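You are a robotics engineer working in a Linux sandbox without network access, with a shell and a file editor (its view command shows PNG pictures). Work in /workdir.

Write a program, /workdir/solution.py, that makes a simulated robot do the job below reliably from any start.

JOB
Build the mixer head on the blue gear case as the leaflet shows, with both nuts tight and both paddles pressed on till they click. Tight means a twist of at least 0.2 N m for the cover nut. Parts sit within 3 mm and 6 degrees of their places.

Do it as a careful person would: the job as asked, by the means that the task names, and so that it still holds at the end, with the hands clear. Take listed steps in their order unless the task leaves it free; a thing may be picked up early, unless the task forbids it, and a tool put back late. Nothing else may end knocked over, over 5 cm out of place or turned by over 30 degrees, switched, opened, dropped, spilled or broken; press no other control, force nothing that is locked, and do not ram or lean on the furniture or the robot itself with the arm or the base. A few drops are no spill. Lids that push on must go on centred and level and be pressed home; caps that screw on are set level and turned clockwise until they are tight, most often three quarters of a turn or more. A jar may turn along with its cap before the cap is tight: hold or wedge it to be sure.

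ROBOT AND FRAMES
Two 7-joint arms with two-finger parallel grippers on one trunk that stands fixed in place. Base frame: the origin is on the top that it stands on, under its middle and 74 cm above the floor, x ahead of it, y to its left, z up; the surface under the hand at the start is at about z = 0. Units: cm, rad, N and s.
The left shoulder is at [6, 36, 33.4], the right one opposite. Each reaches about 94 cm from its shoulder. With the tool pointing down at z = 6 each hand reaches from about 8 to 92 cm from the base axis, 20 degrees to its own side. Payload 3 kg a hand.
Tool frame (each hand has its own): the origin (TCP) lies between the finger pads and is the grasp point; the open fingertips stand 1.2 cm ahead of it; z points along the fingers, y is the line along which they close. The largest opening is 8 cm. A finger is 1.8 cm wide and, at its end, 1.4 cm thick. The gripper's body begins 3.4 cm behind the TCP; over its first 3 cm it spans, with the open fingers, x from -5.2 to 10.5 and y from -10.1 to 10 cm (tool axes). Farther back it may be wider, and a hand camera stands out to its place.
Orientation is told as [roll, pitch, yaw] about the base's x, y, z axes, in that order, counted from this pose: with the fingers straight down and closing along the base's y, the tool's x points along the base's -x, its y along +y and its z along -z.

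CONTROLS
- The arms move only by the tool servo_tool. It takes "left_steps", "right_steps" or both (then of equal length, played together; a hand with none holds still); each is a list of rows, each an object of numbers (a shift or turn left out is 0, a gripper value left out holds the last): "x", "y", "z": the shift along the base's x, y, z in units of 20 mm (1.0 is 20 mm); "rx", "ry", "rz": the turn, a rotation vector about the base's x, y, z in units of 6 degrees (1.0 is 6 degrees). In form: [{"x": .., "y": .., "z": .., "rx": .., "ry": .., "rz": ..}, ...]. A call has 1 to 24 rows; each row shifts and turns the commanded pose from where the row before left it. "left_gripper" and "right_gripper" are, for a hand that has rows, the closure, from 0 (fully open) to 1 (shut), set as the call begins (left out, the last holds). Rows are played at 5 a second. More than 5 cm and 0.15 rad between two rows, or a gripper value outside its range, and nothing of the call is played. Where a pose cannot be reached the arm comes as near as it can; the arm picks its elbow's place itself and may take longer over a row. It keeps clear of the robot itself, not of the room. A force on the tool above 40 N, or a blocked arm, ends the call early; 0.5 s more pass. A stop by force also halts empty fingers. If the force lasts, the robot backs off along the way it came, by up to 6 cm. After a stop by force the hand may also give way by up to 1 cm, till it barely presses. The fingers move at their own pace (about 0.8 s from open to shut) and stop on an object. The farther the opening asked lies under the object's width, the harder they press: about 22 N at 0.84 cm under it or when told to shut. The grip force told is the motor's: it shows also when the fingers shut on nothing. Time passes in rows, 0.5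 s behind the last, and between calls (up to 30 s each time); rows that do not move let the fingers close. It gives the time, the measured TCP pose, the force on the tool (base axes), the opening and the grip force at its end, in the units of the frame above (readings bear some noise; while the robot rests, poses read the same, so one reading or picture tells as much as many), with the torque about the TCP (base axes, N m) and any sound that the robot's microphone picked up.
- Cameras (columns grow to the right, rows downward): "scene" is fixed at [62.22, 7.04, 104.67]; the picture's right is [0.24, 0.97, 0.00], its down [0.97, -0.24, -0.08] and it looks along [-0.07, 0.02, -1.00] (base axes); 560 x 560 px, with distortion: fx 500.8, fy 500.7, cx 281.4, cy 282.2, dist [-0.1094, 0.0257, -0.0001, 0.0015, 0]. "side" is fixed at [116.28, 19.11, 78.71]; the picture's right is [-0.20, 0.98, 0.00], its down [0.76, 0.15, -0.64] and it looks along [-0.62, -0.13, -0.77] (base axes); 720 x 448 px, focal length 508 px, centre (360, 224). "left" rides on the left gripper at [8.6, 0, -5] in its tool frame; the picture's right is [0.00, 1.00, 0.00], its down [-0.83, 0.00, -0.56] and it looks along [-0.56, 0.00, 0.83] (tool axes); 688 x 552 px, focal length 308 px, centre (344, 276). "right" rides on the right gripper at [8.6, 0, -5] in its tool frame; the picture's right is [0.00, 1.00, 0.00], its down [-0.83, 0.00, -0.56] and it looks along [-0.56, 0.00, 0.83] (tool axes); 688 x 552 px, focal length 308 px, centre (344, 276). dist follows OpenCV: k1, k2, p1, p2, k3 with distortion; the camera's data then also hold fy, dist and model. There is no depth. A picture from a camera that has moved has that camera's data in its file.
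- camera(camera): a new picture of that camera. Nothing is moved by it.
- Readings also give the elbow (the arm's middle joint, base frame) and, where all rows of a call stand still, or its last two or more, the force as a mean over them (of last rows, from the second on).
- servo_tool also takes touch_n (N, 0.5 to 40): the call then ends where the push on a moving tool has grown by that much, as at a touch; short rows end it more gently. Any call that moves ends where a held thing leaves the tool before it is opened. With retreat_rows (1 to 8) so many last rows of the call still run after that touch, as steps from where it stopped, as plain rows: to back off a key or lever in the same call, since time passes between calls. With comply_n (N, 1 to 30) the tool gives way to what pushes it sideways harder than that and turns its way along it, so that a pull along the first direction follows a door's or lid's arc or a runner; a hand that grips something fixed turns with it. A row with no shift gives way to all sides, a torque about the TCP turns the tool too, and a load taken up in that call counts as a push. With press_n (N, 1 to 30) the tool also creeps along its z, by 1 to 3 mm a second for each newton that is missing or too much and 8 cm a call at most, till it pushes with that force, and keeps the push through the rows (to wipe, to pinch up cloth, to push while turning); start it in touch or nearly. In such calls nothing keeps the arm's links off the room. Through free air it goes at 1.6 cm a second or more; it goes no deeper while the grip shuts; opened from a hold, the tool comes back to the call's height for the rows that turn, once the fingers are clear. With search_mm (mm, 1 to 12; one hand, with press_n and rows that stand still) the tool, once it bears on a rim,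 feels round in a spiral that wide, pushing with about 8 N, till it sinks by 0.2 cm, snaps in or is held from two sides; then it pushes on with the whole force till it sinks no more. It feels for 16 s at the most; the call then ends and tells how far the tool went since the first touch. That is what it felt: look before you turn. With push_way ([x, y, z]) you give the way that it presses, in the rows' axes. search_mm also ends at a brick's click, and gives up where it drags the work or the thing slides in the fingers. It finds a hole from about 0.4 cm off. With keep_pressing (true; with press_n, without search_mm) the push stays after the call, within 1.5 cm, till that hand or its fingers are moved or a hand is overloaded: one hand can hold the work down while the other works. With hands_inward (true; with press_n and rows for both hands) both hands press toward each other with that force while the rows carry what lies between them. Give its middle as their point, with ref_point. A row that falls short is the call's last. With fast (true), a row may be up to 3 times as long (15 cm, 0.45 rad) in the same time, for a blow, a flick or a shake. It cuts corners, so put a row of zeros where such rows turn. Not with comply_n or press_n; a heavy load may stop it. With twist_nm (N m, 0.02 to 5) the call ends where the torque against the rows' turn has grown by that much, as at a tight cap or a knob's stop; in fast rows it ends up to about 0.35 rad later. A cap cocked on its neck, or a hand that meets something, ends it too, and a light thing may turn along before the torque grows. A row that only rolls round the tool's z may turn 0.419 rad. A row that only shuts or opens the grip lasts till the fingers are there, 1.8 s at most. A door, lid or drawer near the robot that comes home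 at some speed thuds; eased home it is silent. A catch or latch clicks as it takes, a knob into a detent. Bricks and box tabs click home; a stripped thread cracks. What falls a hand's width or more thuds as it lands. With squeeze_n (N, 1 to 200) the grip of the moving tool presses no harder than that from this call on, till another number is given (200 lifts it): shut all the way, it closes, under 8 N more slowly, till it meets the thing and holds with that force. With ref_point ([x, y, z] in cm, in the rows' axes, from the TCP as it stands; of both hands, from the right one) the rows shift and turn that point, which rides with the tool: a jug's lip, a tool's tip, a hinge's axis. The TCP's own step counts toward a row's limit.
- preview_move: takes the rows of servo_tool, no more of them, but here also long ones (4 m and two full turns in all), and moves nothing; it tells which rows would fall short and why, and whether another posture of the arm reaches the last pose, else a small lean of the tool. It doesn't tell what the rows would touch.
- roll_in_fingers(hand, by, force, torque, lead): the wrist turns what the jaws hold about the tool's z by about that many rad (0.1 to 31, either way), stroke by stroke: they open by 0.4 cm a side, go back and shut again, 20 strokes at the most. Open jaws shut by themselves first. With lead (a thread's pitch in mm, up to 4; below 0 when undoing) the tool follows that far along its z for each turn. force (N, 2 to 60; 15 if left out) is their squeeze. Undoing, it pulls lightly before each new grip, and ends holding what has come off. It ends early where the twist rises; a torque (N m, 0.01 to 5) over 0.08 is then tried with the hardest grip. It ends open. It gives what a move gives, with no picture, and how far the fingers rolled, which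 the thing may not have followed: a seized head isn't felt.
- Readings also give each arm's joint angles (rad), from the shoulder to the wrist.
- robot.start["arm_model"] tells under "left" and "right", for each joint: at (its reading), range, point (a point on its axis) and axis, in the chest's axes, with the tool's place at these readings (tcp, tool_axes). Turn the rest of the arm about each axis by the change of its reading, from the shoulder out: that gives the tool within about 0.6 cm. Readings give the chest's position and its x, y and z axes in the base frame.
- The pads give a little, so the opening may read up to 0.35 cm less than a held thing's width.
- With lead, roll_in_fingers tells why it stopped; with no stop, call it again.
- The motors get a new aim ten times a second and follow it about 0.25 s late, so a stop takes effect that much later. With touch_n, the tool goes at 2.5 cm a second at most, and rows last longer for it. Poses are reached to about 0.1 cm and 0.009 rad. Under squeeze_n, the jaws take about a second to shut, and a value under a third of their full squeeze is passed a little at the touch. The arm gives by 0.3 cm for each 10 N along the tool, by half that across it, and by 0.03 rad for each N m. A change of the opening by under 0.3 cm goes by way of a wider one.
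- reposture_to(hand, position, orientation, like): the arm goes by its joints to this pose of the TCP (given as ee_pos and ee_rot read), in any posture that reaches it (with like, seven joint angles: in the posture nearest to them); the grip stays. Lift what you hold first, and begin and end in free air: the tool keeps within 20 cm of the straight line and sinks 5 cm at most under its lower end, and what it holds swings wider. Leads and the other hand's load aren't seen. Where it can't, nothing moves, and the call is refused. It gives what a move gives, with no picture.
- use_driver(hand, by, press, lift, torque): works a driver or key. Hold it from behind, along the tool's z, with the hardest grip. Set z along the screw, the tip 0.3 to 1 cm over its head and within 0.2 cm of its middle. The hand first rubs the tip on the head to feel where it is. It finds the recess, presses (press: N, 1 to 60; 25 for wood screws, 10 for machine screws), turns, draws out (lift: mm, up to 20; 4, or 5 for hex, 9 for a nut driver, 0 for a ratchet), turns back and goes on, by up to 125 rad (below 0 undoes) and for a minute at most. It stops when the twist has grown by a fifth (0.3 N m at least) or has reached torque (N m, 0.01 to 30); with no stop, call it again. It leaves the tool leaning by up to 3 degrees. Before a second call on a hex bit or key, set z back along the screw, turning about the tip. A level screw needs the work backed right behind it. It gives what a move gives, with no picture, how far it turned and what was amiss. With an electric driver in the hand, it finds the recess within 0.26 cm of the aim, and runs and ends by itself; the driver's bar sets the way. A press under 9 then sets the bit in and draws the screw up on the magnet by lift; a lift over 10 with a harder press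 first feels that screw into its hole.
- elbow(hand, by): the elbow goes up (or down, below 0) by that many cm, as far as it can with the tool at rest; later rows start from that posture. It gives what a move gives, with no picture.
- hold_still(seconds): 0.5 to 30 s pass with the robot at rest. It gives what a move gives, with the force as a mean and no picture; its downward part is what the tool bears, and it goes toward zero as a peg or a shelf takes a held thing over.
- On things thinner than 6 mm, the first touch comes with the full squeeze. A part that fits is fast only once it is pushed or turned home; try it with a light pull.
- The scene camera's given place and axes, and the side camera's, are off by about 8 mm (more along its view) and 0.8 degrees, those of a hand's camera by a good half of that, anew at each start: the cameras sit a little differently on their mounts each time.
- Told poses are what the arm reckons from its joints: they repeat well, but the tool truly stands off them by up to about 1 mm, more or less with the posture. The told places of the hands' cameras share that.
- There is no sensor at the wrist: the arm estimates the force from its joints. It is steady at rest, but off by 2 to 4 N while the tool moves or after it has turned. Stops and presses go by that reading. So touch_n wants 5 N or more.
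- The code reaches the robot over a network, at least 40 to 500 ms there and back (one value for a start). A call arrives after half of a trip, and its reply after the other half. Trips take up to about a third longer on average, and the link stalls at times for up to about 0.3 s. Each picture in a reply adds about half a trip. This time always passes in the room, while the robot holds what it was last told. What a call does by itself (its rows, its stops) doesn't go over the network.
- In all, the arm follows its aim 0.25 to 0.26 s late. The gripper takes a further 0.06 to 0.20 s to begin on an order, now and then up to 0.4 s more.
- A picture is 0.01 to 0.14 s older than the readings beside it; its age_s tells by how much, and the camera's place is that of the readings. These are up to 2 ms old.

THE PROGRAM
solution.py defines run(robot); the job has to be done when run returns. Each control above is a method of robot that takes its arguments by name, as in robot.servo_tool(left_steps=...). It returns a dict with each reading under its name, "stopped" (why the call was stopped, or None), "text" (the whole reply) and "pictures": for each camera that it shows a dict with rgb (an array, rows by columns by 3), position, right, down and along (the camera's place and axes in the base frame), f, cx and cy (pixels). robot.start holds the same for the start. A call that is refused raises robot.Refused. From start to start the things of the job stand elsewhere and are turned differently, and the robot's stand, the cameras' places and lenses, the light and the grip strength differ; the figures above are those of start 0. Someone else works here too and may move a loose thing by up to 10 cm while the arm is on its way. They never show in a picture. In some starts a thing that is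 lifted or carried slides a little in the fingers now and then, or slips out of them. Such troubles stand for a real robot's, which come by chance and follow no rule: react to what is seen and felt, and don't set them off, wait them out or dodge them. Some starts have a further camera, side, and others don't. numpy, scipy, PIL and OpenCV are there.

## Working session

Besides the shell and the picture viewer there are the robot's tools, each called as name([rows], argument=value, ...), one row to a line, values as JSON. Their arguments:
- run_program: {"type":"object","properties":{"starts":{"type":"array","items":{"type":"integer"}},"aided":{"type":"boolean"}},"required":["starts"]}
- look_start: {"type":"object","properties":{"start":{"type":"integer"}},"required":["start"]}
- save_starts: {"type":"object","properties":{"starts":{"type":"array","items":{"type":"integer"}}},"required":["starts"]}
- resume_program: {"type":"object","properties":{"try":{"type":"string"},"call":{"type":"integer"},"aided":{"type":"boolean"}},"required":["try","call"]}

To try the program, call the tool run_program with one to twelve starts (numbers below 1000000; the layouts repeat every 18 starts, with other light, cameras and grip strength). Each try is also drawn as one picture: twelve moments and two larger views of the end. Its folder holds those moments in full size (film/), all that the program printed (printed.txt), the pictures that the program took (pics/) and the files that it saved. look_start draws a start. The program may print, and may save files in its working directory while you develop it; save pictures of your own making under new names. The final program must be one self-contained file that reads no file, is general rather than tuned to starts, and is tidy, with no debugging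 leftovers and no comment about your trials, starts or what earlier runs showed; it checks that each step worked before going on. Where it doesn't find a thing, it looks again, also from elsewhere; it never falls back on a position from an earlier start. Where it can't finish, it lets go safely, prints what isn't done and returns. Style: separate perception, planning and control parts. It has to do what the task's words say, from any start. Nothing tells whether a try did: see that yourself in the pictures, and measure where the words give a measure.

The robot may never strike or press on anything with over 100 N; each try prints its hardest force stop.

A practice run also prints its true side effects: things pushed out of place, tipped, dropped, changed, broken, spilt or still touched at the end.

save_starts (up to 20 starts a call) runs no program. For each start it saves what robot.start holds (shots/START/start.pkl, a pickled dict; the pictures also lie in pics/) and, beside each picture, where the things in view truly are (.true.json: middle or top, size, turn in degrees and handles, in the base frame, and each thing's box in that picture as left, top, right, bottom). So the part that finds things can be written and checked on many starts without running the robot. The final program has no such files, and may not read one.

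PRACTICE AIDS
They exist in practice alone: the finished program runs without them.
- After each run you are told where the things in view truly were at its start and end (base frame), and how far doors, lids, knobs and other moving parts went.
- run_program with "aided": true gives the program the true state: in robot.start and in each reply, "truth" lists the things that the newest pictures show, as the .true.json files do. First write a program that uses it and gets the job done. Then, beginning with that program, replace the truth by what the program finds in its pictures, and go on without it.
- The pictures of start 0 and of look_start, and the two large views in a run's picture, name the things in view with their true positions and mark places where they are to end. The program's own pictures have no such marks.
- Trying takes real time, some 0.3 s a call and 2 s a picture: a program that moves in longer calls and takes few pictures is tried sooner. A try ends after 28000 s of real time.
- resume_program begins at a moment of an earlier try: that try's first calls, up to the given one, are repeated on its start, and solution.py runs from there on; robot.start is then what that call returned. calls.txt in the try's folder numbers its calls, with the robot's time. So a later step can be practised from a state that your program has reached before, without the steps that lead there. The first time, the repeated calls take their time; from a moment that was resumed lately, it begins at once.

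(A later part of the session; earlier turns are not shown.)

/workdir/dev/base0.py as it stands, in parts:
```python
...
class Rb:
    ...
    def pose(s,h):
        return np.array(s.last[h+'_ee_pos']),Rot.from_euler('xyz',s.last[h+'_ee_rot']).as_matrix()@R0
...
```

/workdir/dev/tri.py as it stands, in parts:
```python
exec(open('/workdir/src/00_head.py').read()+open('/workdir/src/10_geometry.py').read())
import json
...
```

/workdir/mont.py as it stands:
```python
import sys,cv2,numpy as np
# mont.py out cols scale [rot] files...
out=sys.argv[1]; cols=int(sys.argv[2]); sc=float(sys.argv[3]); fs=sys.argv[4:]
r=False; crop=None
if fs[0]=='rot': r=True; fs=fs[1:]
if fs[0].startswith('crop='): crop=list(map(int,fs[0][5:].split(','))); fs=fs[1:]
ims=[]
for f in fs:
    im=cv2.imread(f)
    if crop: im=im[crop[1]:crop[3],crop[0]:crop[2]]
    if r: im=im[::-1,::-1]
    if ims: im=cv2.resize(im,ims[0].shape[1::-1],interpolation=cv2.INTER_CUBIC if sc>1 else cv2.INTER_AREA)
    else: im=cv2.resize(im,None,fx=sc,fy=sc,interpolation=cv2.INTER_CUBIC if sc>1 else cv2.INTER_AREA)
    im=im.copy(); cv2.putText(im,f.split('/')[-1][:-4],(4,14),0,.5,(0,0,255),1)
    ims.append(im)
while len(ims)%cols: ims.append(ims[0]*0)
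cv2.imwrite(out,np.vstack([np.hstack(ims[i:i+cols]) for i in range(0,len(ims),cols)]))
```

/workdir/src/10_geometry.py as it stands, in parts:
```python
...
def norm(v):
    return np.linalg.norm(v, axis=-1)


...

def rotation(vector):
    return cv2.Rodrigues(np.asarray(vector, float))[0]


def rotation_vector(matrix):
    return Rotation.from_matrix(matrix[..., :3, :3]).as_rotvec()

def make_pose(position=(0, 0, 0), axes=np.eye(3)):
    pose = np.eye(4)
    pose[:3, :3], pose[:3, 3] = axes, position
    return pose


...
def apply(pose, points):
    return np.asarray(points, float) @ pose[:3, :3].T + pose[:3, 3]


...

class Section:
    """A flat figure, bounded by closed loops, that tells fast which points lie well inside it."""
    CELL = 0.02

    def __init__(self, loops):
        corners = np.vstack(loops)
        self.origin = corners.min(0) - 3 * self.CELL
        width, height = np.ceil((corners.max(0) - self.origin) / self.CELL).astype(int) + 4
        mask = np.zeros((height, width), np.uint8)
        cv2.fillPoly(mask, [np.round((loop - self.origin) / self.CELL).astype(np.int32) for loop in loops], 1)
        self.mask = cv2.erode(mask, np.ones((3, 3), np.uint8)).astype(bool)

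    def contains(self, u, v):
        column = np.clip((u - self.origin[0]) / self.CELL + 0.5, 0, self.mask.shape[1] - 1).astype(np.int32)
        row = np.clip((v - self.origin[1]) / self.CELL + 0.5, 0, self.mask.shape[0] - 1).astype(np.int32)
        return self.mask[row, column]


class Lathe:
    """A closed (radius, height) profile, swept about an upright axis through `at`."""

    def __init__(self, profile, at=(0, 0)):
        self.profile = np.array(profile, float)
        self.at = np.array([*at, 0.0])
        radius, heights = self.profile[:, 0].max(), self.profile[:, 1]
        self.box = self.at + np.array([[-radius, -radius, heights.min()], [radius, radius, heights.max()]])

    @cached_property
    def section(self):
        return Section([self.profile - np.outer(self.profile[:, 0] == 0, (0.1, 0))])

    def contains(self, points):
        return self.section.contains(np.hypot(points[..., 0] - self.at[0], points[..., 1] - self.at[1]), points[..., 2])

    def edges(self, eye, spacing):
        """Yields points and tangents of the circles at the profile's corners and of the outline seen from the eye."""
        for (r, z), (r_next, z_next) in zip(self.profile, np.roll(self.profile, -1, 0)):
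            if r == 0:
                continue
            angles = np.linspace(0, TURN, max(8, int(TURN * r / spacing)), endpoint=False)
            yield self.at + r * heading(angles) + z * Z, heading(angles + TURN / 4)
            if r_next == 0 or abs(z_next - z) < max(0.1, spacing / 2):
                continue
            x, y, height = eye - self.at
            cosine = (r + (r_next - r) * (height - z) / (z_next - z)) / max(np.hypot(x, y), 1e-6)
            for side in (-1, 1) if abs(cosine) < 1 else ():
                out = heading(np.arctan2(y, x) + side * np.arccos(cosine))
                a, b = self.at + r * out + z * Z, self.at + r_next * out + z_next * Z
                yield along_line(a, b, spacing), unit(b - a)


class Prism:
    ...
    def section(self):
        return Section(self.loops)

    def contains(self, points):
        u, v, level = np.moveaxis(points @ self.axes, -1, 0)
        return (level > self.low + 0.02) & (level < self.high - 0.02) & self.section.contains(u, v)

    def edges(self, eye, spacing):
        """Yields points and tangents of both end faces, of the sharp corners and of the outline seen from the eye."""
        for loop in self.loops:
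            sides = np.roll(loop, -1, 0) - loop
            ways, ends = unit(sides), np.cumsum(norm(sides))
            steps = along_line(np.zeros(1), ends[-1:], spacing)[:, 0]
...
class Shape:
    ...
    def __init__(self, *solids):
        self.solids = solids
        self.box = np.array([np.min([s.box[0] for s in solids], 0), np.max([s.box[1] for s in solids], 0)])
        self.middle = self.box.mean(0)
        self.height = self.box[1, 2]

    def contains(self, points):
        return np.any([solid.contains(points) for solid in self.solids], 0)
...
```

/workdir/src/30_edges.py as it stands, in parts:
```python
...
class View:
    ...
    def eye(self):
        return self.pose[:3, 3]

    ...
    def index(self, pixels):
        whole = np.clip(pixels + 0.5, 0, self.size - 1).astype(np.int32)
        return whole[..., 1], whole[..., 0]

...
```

View /workdir/v/all_scene_a.png

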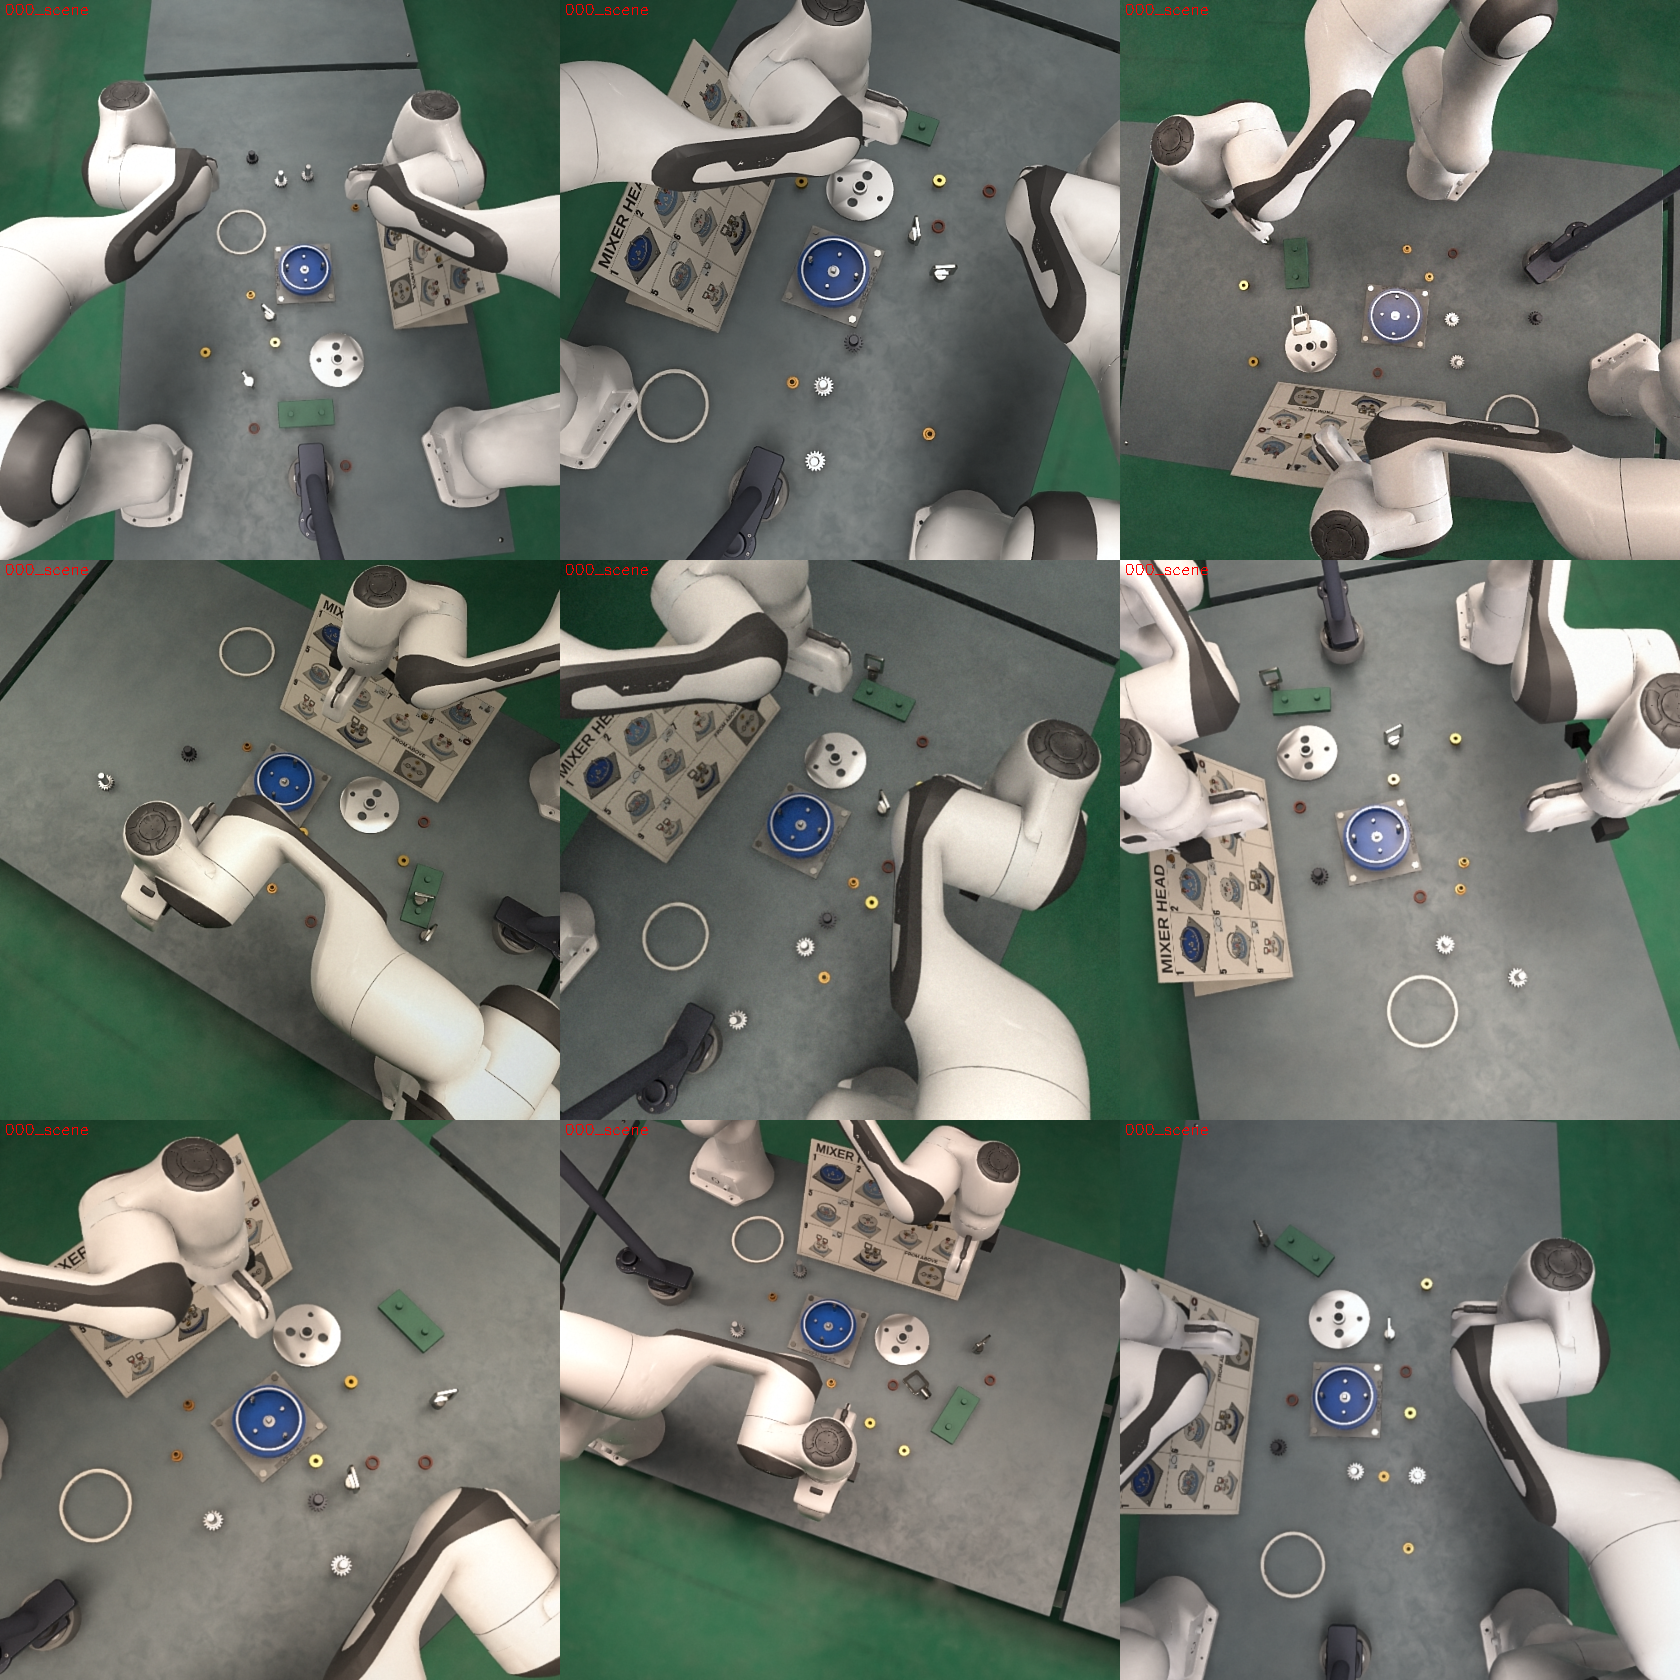

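View /workdir/v/all_scene_b.png

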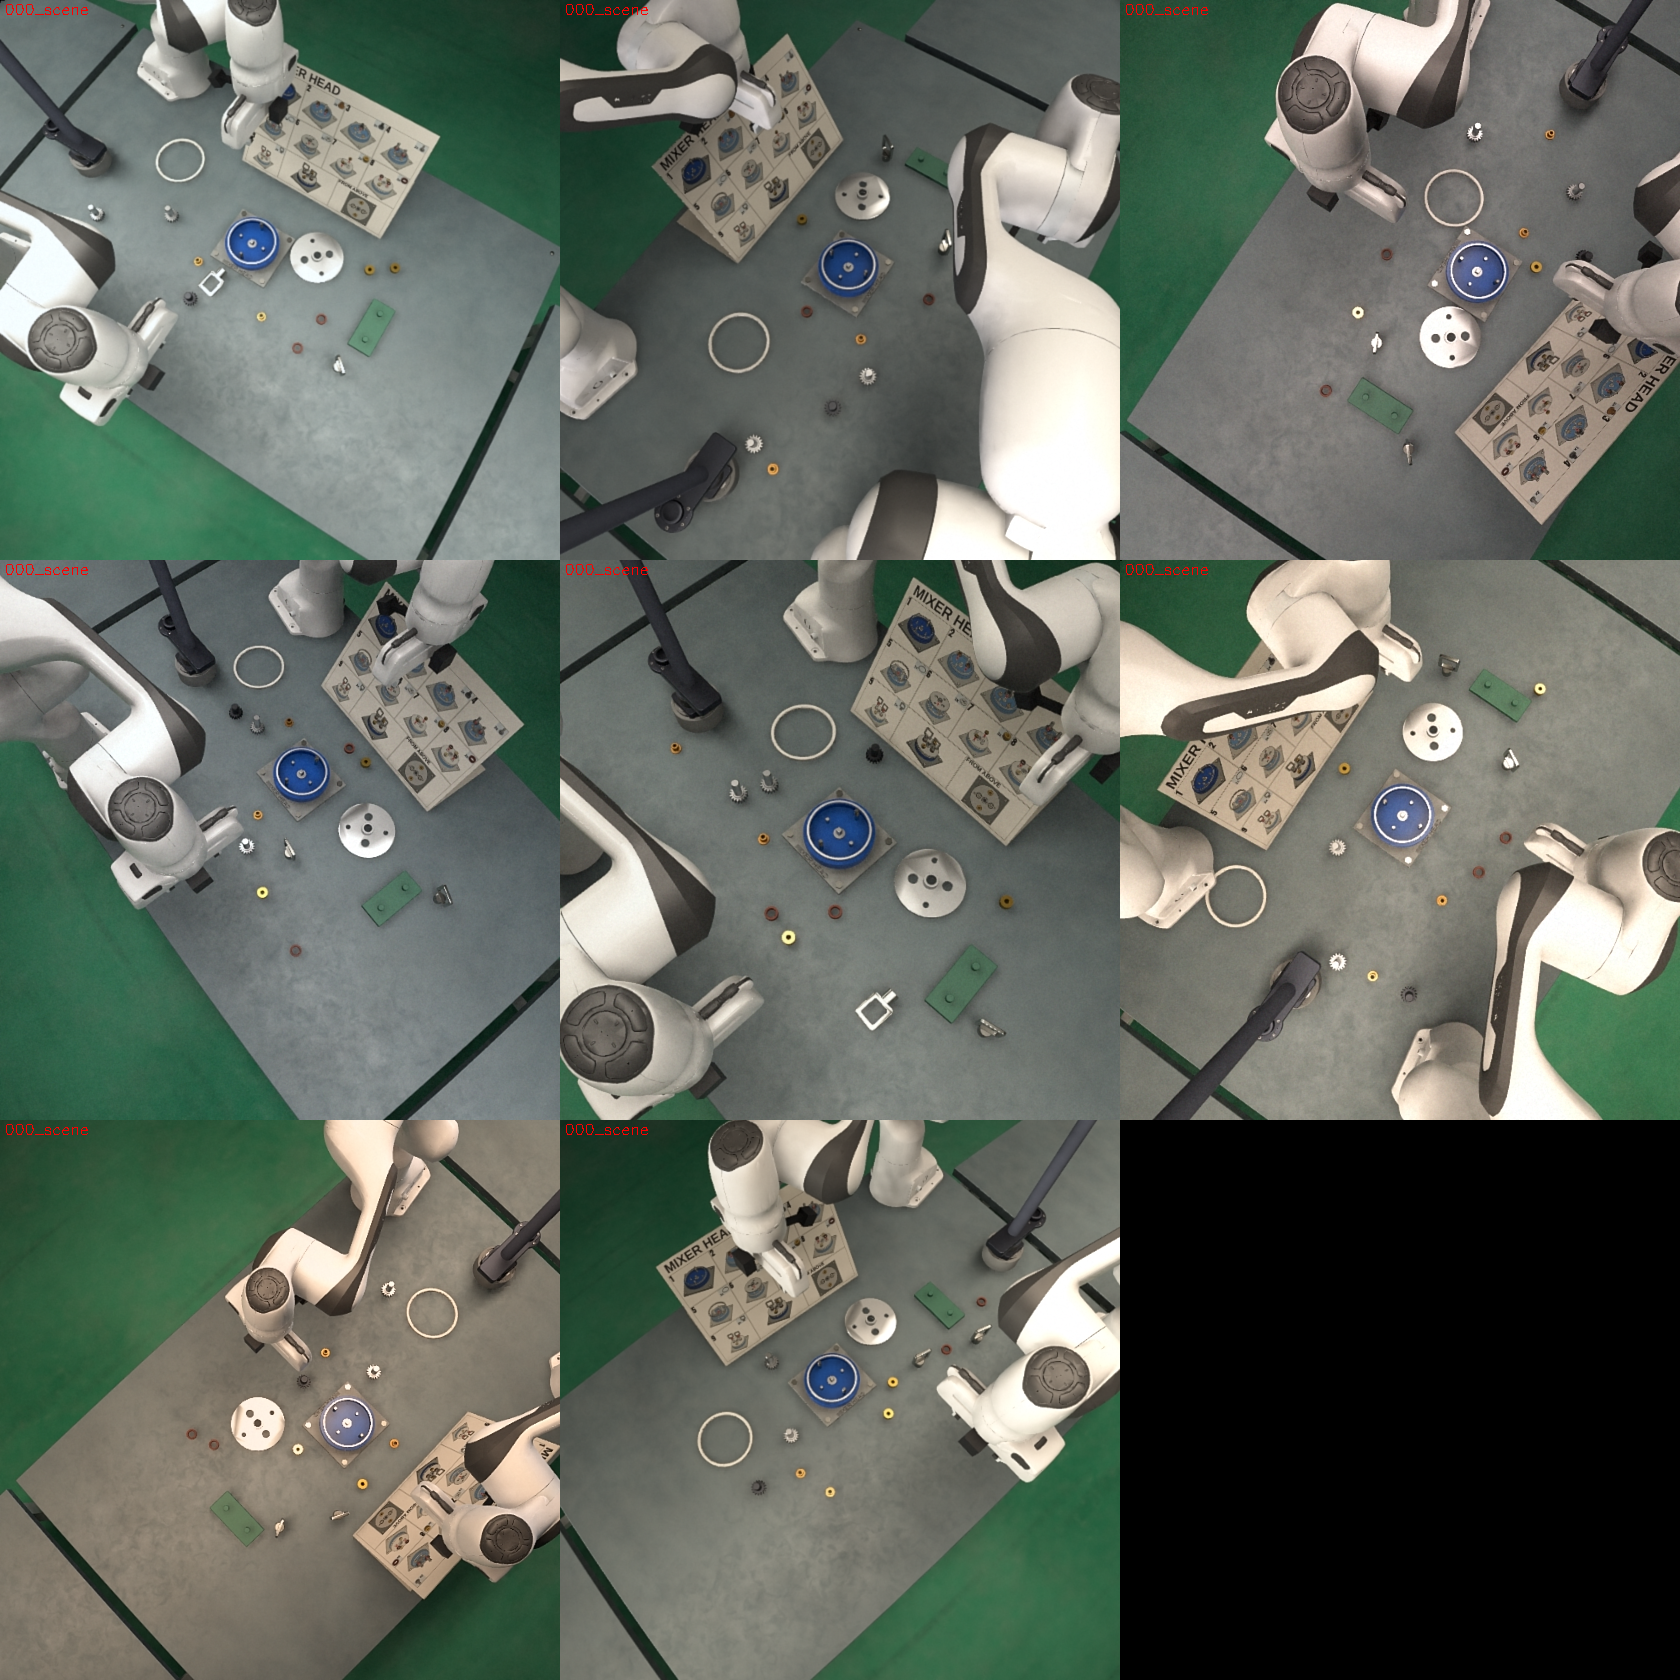

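```bash
cd /workdir && python3 -c "
import pickle
s=pickle.load(open('shots/0/start.pkl','rb'))
print(s.keys())
import json
for h in ('left','right'): print(h,json.dumps(s['arm_model'][h]))
print([k for k in s['arm_model']])
for i in range(18):
    s=pickle.load(open(f'shots/{i}/start.pkl','rb'))
    print(i,s['chest position'],s['left_ee_pos'],s['left_ee_rot'],s['right_ee_pos'],list(s['pictures']))
print({k:v for k,v in s['pictures']['scene'].items() if k!='rgb'})
"
```

```text
dict_keys(['stopped', 'text', 'clock', 'left_ee_pos', 'left_ee_rot', 'left_contact_force', 'left_moment', 'left_gripper_width', 'left_grip_force', 'left_joint angles', 'left_elbow', 'right_ee_pos', 'right_ee_rot', 'right_contact_force', 'right_moment', 'right_gripper_width', 'right_grip_force', 'right_joint angles', 'right_elbow', 'chest position', 'chest axes', 'pictures', 'arm_model'])
left {"at": [0.15167, 0.06021, 0.10228, 2.02458, -0.00611, 1.05819, 0.25761], "range": [[-2.86234, 2.86234], [-1.72788, 1.72788], [-2.86234, 2.86234], [0.10472, 3.03687], [-2.86234, 2.86234], [-0.57596, 3.12414], [-3.64774, 2.07694]], "point": [[6.0, 36.0, 0.0], [6.0, 36.0, 0.0], [7.88, 35.71, 31.55], [15.85, 33.64, 31.05], [52.13, 24.16, 19.37], [52.13, 24.16, 19.37], [60.63, 21.92, 8.66]], "axis": [[0.0, 0.0, -1.0], [0.1512, 0.9885, 0.0], [-0.0594, 0.0091, -0.9982], [0.2511, 0.9679, -0.0061], [-0.8423, 0.2216, 0.4914], [0.254, 0.9672, -0.0008], [0.0013, 0.0005, 1.0]], "slides": [false, false, false, false, false, false, false], "tcp": [60.61, 21.91, -1.34], "tool_axes": [[-1.0, -0.0009, 0.0013], [-0.0009, 1.0, -0.0005], [-0.0013, -0.0005, -1.0]]}
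right {"at": [0.15725, -0.19583, 0.08587, 2.33193, 0.02025, 1.00391, 0.23335], "range": [[-2.86234, 2.86234], [-1.72788, 1.72788], [-2.86234, 2.86234], [0.10472, 3.03687], [-2.86234, 2.86234], [-0.57596, 3.12414], [-3.64774, 2.07694]], "point": [[6.0, -36.0, 0.0], [6.0, -36.0, 0.0], [-0.07, -36.96, 31.0], [7.78, -35.0, 32.6], [43.6, -26.41, 18.97], [43.6, -26.41, 18.97], [52.18, -24.4, 8.28]], "axis": [[0.0, 0.0, 1.0], [-0.1566, 0.9877, 0.0], [-0.1922, -0.0305, 0.9809], [-0.2391, 0.9709, -0.0167], [0.8217, 0.1931, -0.5362], [-0.2285, 0.9735, 0.0005], [0.0007, 0.0006, -1.0]], "slides": [false, false, false, false, false, false, false], "tcp": [52.18, -24.39, -1.72], "tool_axes": [[-1.0, 0.0027, -0.0007], [0.0027, 1.0, 0.0006], [0.0007, 0.0006, -1.0]]}
['left', 'right']
0 [0.01, 0.0, 33.4] [60.6, 21.92, 32.05] [0.0, 0.002, 0.001] [52.19, -24.39, 31.67] ['scene', 'right', 'left', 'side']
1 [-0.02, 0.01, 33.39] [54.71, 25.01, 32.32] [0.0, 0.0, -0.002] [53.51, -18.95, 28.73] ['scene', 'right', 'left', 'side']
2 [-0.0, -0.01, 33.4] [55.6, 6.8, 29.05] [0.0, 0.0, 0.0] [54.34, -30.92, 26.87] ['scene', 'right', 'left', 'side']
3 [-0.0, -0.01, 33.42] [59.79, 5.12, 30.49] [0.0, 0.0, 0.002] [46.91, -48.08, 28.8] ['scene', 'right', 'left', 'side']
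4 [-0.01, -0.01, 33.4] [57.98, 30.7, 36.98] [0.0, 0.002, 0.0] [51.63, -13.55, 36.01] ['scene', 'right', 'left', 'side']
5 [-0.01, 0.01, 33.38] [57.23, 7.53, 36.06] [0.0, -0.001, 0.0] [48.15, -29.08, 32.3] ['scene', 'right', 'left', 'side']
6 [0.0, -0.01, 33.39] [63.67, 25.75, 36.4] [0.0, 0.0, -0.002] [52.79, -27.35, 30.42] ['scene', 'right', 'left', 'side']
7 [0.01, -0.0, 33.41] [52.6, 13.73, 32.57] [0.0, 0.0, 0.0] [56.89, -38.83, 31.94] ['scene', 'right', 'left', 'side']
8 [0.0, 0.02, 33.41] [64.34, 16.79, 30.32] [0.001, 0.0, 0.0] [53.83, -32.63, 26.72] ['scene', 'right', 'left', 'side']
9 [0.01, -0.0, 33.4] [54.18, 25.57, 28.17] [0.0, 0.0, 0.0] [57.31, -26.8, 29.94] ['scene', 'right', 'left', 'side']
10 [0.0, 0.0, 33.4] [45.63, 16.49, 31.1] [0.0, 0.0, 0.0] [55.06, -33.91, 33.1] ['scene', 'right', 'left', 'side']
11 [0.02, 0.01, 33.39] [52.98, 28.15, 34.36] [0.0, 0.0, 0.0] [60.28, -23.03, 36.74] ['scene', 'right', 'left', 'side']
12 [0.0, -0.01, 33.39] [51.09, 20.05, 31.45] [0.0, 0.0, 0.0] [57.55, -23.15, 37.37] ['scene', 'right', 'left', 'side']
13 [0.0, -0.01, 33.4] [47.18, 21.42, 34.74] [0.005, 0.003, 0.007] [51.69, -30.57, 30.98] ['scene', 'right', 'left', 'side']
14 [-0.01, 0.01, 33.41] [64.56, 22.33, 34.16] [0.002, 0.0, 0.0] [59.19, -37.35, 32.11] ['scene', 'right', 'left', 'side']
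15 [-0.0, -0.01, 33.41] [55.13, 20.16, 33.59] [0.0, 0.002, 0.0] [44.44, -26.64, 35.6] ['scene', 'right', 'left', 'side']
16 [-0.01, -0.01, 33.39] [61.3, 28.54, 36.98] [0.0, 0.0, 0.0] [58.79, -21.25, 29.68] ['scene', 'right', 'left', 'side']
17 [0.0, -0.02, 33.4] [52.79, 29.07, 32.27] [0.0, 0.0, 0.0] [59.94, -17.31, 33.93] ['scene', 'right', 'left', 'side']
{'position': array([ 79.2 ,  25.81, 103.37]), 'right': array([-0.7503,  0.661 ,  0.    ]), 'down': array([ 0.632 ,  0.7174, -0.2931]), 'along': array([-0.1938, -0.2199, -0.9561]), 'f': 445.6, 'cx': 281.4, 'cy': 282.2, 'fy': 445.5, 'dist': array([-1.094e-01,  2.570e-02, -1.000e-04,  1.500e-03,  0.000e+00]), 'model': 'radial', 'age_s': 0.111}
```

```bash
cd /workdir && python3 - <<'E'
import re
p='src/10_geometry.py'; s=open(p).read()
a=s.index('class Section:'); b=s.index('class Lathe:')
s=s[:a]+'''class Section:
    """A flat figure, bounded by closed loops, kept as a map of the distance from it (below zero inside)."""
    MARGIN = 1.0

    def __init__(self, loops):
        corners = np.vstack(loops)
        self.low, self.high = corners.min(0) - self.MARGIN, corners.max(0) + self.MARGIN
        self.cell = max(0.02, max(self.high - self.low) / 800)
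        mask = np.zeros(((self.high - self.low) / self.cell + 2).astype(int)[::-1], np.uint8)
        cv2.fillPoly(mask, [np.round((loop - self.low) / self.cell).astype(np.int32) for loop in loops], 1)
        outside, inside = (cv2.distanceTransform(m, cv2.DIST_L2, 5) for m in (1 - mask, mask))
        self.map = self.cell * (outside - inside)

    def look_up(self, u, v):
        column = np.clip((u - self.low[0]) / self.cell + 0.5, 0, self.map.shape[1] - 1).astype(np.int32)
        row = np.clip((v - self.low[1]) / self.cell + 0.5, 0, self.map.shape[0] - 1).astype(np.int32)
        return self.map[row, column]

    def contains(self, u, v):
        return self.look_up(u, v) < -1.5 * self.cell

    def distance(self, u, v):
        beyond = np.hypot(u - np.clip(u, self.low[0], self.high[0]), v - np.clip(v, self.low[1], self.high[1]))
        within = self.look_up(u, v)
        return np.where(beyond > 0, np.hypot(within, beyond), within)


'''+s[b:]
s=s.replace('''    def contains(self, points):
        return self.section.contains(np.hypot(points[..., 0] - self.at[0], points[..., 1] - self.at[1]), points[..., 2])
''','''    def radii(self, points):
        return np.hypot(points[..., 0] - self.at[0], points[..., 1] - self.at[1])

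    def contains(self, points):
        return self.section.contains(self.radii(points), points[..., 2])

    def distance(self, points):
        return self.section.distance(self.radii(points), points[..., 2])
''')
s=s.replace('''& self.section.contains(u, v)
''','''& self.section.contains(u, v)

    def distance(self, points):
        u, v, level = np.moveaxis(points @ self.axes, -1, 0)
        aside, above = self.section.distance(u, v), np.maximum(self.low - level, level - self.high)
        return np.where((aside > 0) & (above > 0), np.hypot(aside, above), np.maximum(aside, above))
''')
s=s.replace('''    def edges(self, eye, spacing):
        pieces =''','''    def distance(self, points):
        return np.min([solid.distance(points) for solid in self.solids], 0)

    def edges(self, eye, spacing):
        pieces =''')
s=s.replace('''        self.height = self.box[1, 2]
''','''        self.height = self.box[1, 2]
        self.span = norm(self.box[1] - self.middle)
''')
s=s.replace('''def rotation(vector):
    return cv2.Rodrigues(np.asarray(vector, float))[0]
''','''def rotation(vector):
    vector = np.asarray(vector, float)
    if vector.ndim == 1:
        return cv2.Rodrigues(vector)[0]
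    return Rotation.from_rotvec(vector.reshape(-1, 3)).as_matrix().reshape(*vector.shape, 3)
''')
s=s.replace('''    pose = np.eye(4)
    pose[:3, :3], pose[:3, 3] = axes, position
    return pose
''','''    pose = np.zeros(np.broadcast_shapes(np.shape(position)[:-1], np.shape(axes)[:-2]) + (4, 4))
    pose[..., :3, :3], pose[..., :3, 3], pose[..., 3, 3] = axes, position, 1
    return pose
''')
s=s.replace('''    return np.asarray(points, float) @ pose[:3, :3].T + pose[:3, 3]
''','''    """Points as the pose places them; with a stack of poses, one set of points for each."""
    origin = pose[:3, 3] if pose.ndim == 2 else pose[..., None, :3, 3]
    return np.asarray(points, float) @ np.swapaxes(pose[..., :3, :3], -1, -2) + origin
''')
open(p,'w').write(s)
import pickle
M=set()
for i in range(18):
    st=pickle.load(open(f'shots/{i}/start.pkl','rb'))
    print(i,[(k[:2],p['f'],p['cx'],p['cy'],p.get('model')) for k,p in st['pictures'].items()],st['pictures']['scene']['position'])
E
python3 mont.py v/a.png 3 0.8 $(for s in 1 2 3 11 14 15; do echo shots/$s/pics/000_side.png; done)
```

```text
0 [('sc', 500.8, 281.4, 282.2, 'radial'), ('ri', 307.7, 344.0, 276.0, None), ('le', 307.7, 344.0, 276.0, None), ('si', 508.5, 360.0, 224.0, None)] [ 62.22   7.04 104.67]
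1 [('sc', 437.9, 281.4, 282.2, 'radial'), ('ri', 307.7, 344.0, 276.0, None), ('le', 307.7, 344.0, 276.0, None), ('si', 615.4, 360.0, 224.0, None)] [  9.17   6.6  107.25]
2 [('sc', 617.2, 281.4, 282.2, 'radial'), ('ri', 307.7, 344.0, 276.0, None), ('le', 307.7, 344.0, 276.0, None), ('si', 493.2, 360.0, 224.0, None)] [ 12.35 -10.6  112.42]
3 [('sc', 435.9, 281.4, 282.2, 'radial'), ('ri', 307.7, 344.0, 276.0, None), ('le', 307.7, 344.0, 276.0, None), ('si', 548.8, 360.0, 224.0, None)] [ 40.01  -7.8  111.1 ]
4 [('sc', 663.7, 281.4, 282.2, 'radial'), ('ri', 307.7, 344.0, 276.0, None), ('le', 307.7, 344.0, 276.0, None), ('si', 503.3, 360.0, 224.0, None)] [ 34.14  41.65 140.52]
5 [('sc', 531.1, 281.4, 282.2, 'radial'), ('ri', 307.7, 344.0, 276.0, None), ('le', 307.7, 344.0, 276.0, None), ('si', 615.4, 360.0, 224.0, None)] [ 18.4  -21.54 104.34]
6 [('sc', 554.5, 281.4, 282.2, 'radial'), ('ri', 307.7, 344.0, 276.0, None), ('le', 307.7, 344.0, 276.0, None), ('si', 541.6, 360.0, 224.0, None)] [ 85.45  -4.08 106.93]
7 [('sc', 614.1, 281.4, 282.2, 'radial'), ('ri', 307.7, 344.0, 276.0, None), ('le', 307.7, 344.0, 276.0, None), ('si', 597.8, 360.0, 224.0, None)] [ 31.87 -23.14 111.16]
8 [('sc', 594.4, 281.4, 282.2, 'radial'), ('ri', 307.7, 344.0, 276.0, None), ('le', 307.7, 344.0, 276.0, None), ('si', 440.8, 360.0, 224.0, None)] [ 59.7  -45.31 137.99]
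9 [('sc', 541.6, 281.4, 282.2, 'radial'), ('ri', 307.7, 344.0, 276.0, None), ('le', 307.7, 344.0, 276.0, None), ('si', 535.0, 360.0, 224.0, None)] [ 32.3   -8.77 113.47]
10 [('sc', 452.0, 281.4, 282.2, 'radial'), ('ri', 307.7, 344.0, 276.0, None), ('le', 307.7, 344.0, 276.0, None), ('si', 615.4, 360.0, 224.0, None)] [ 78.2  -27.37 106.47]
11 [('sc', 498.8, 281.4, 282.2, 'radial'), ('ri', 307.7, 344.0, 276.0, None), ('le', 307.7, 344.0, 276.0, None), ('si', 615.4, 360.0, 224.0, None)] [ 14.19 -20.67 102.66]
12 [('sc', 497.9, 281.4, 282.2, 'radial'), ('ri', 307.7, 344.0, 276.0, None), ('le', 307.7, 344.0, 276.0, None), ('si', 513.6, 360.0, 224.0, None)] [ 72.86  -4.65 107.87]
13 [('sc', 473.8, 281.4, 282.2, 'radial'), ('ri', 307.7, 344.0, 276.0, None), ('le', 307.7, 344.0, 276.0, None), ('si', 602.3, 360.0, 224.0, None)] [ 74.92 -28.22 106.34]
14 [('sc', 596.4, 281.4, 282.2, 'radial'), ('ri', 307.7, 344.0, 276.0, None), ('le', 307.7, 344.0, 276.0, None), ('si', 444.7, 360.0, 224.0, None)] [ 72.19 -26.82 102.36]
15 [('sc', 528.5, 281.4, 282.2, 'radial'), ('ri', 307.7, 344.0, 276.0, None), ('le', 307.7, 344.0, 276.0, None), ('si', 509.7, 360.0, 224.0, None)] [ 26.37  -5.26 113.15]
16 [('sc', 595.6, 281.4, 282.2, 'radial'), ('ri', 307.7, 344.0, 276.0, None), ('le', 307.7, 344.0, 276.0, None), ('si', 482.8, 360.0, 224.0, None)] [ 78.31   2.45 147.02]
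17 [('sc', 445.6, 281.4, 282.2, 'radial'), ('ri', 307.7, 344.0, 276.0, None), ('le', 307.7, 344.0, 276.0, None), ('si', 615.4, 360.0, 224.0, None)] [ 79.2   25.81 103.37]
```

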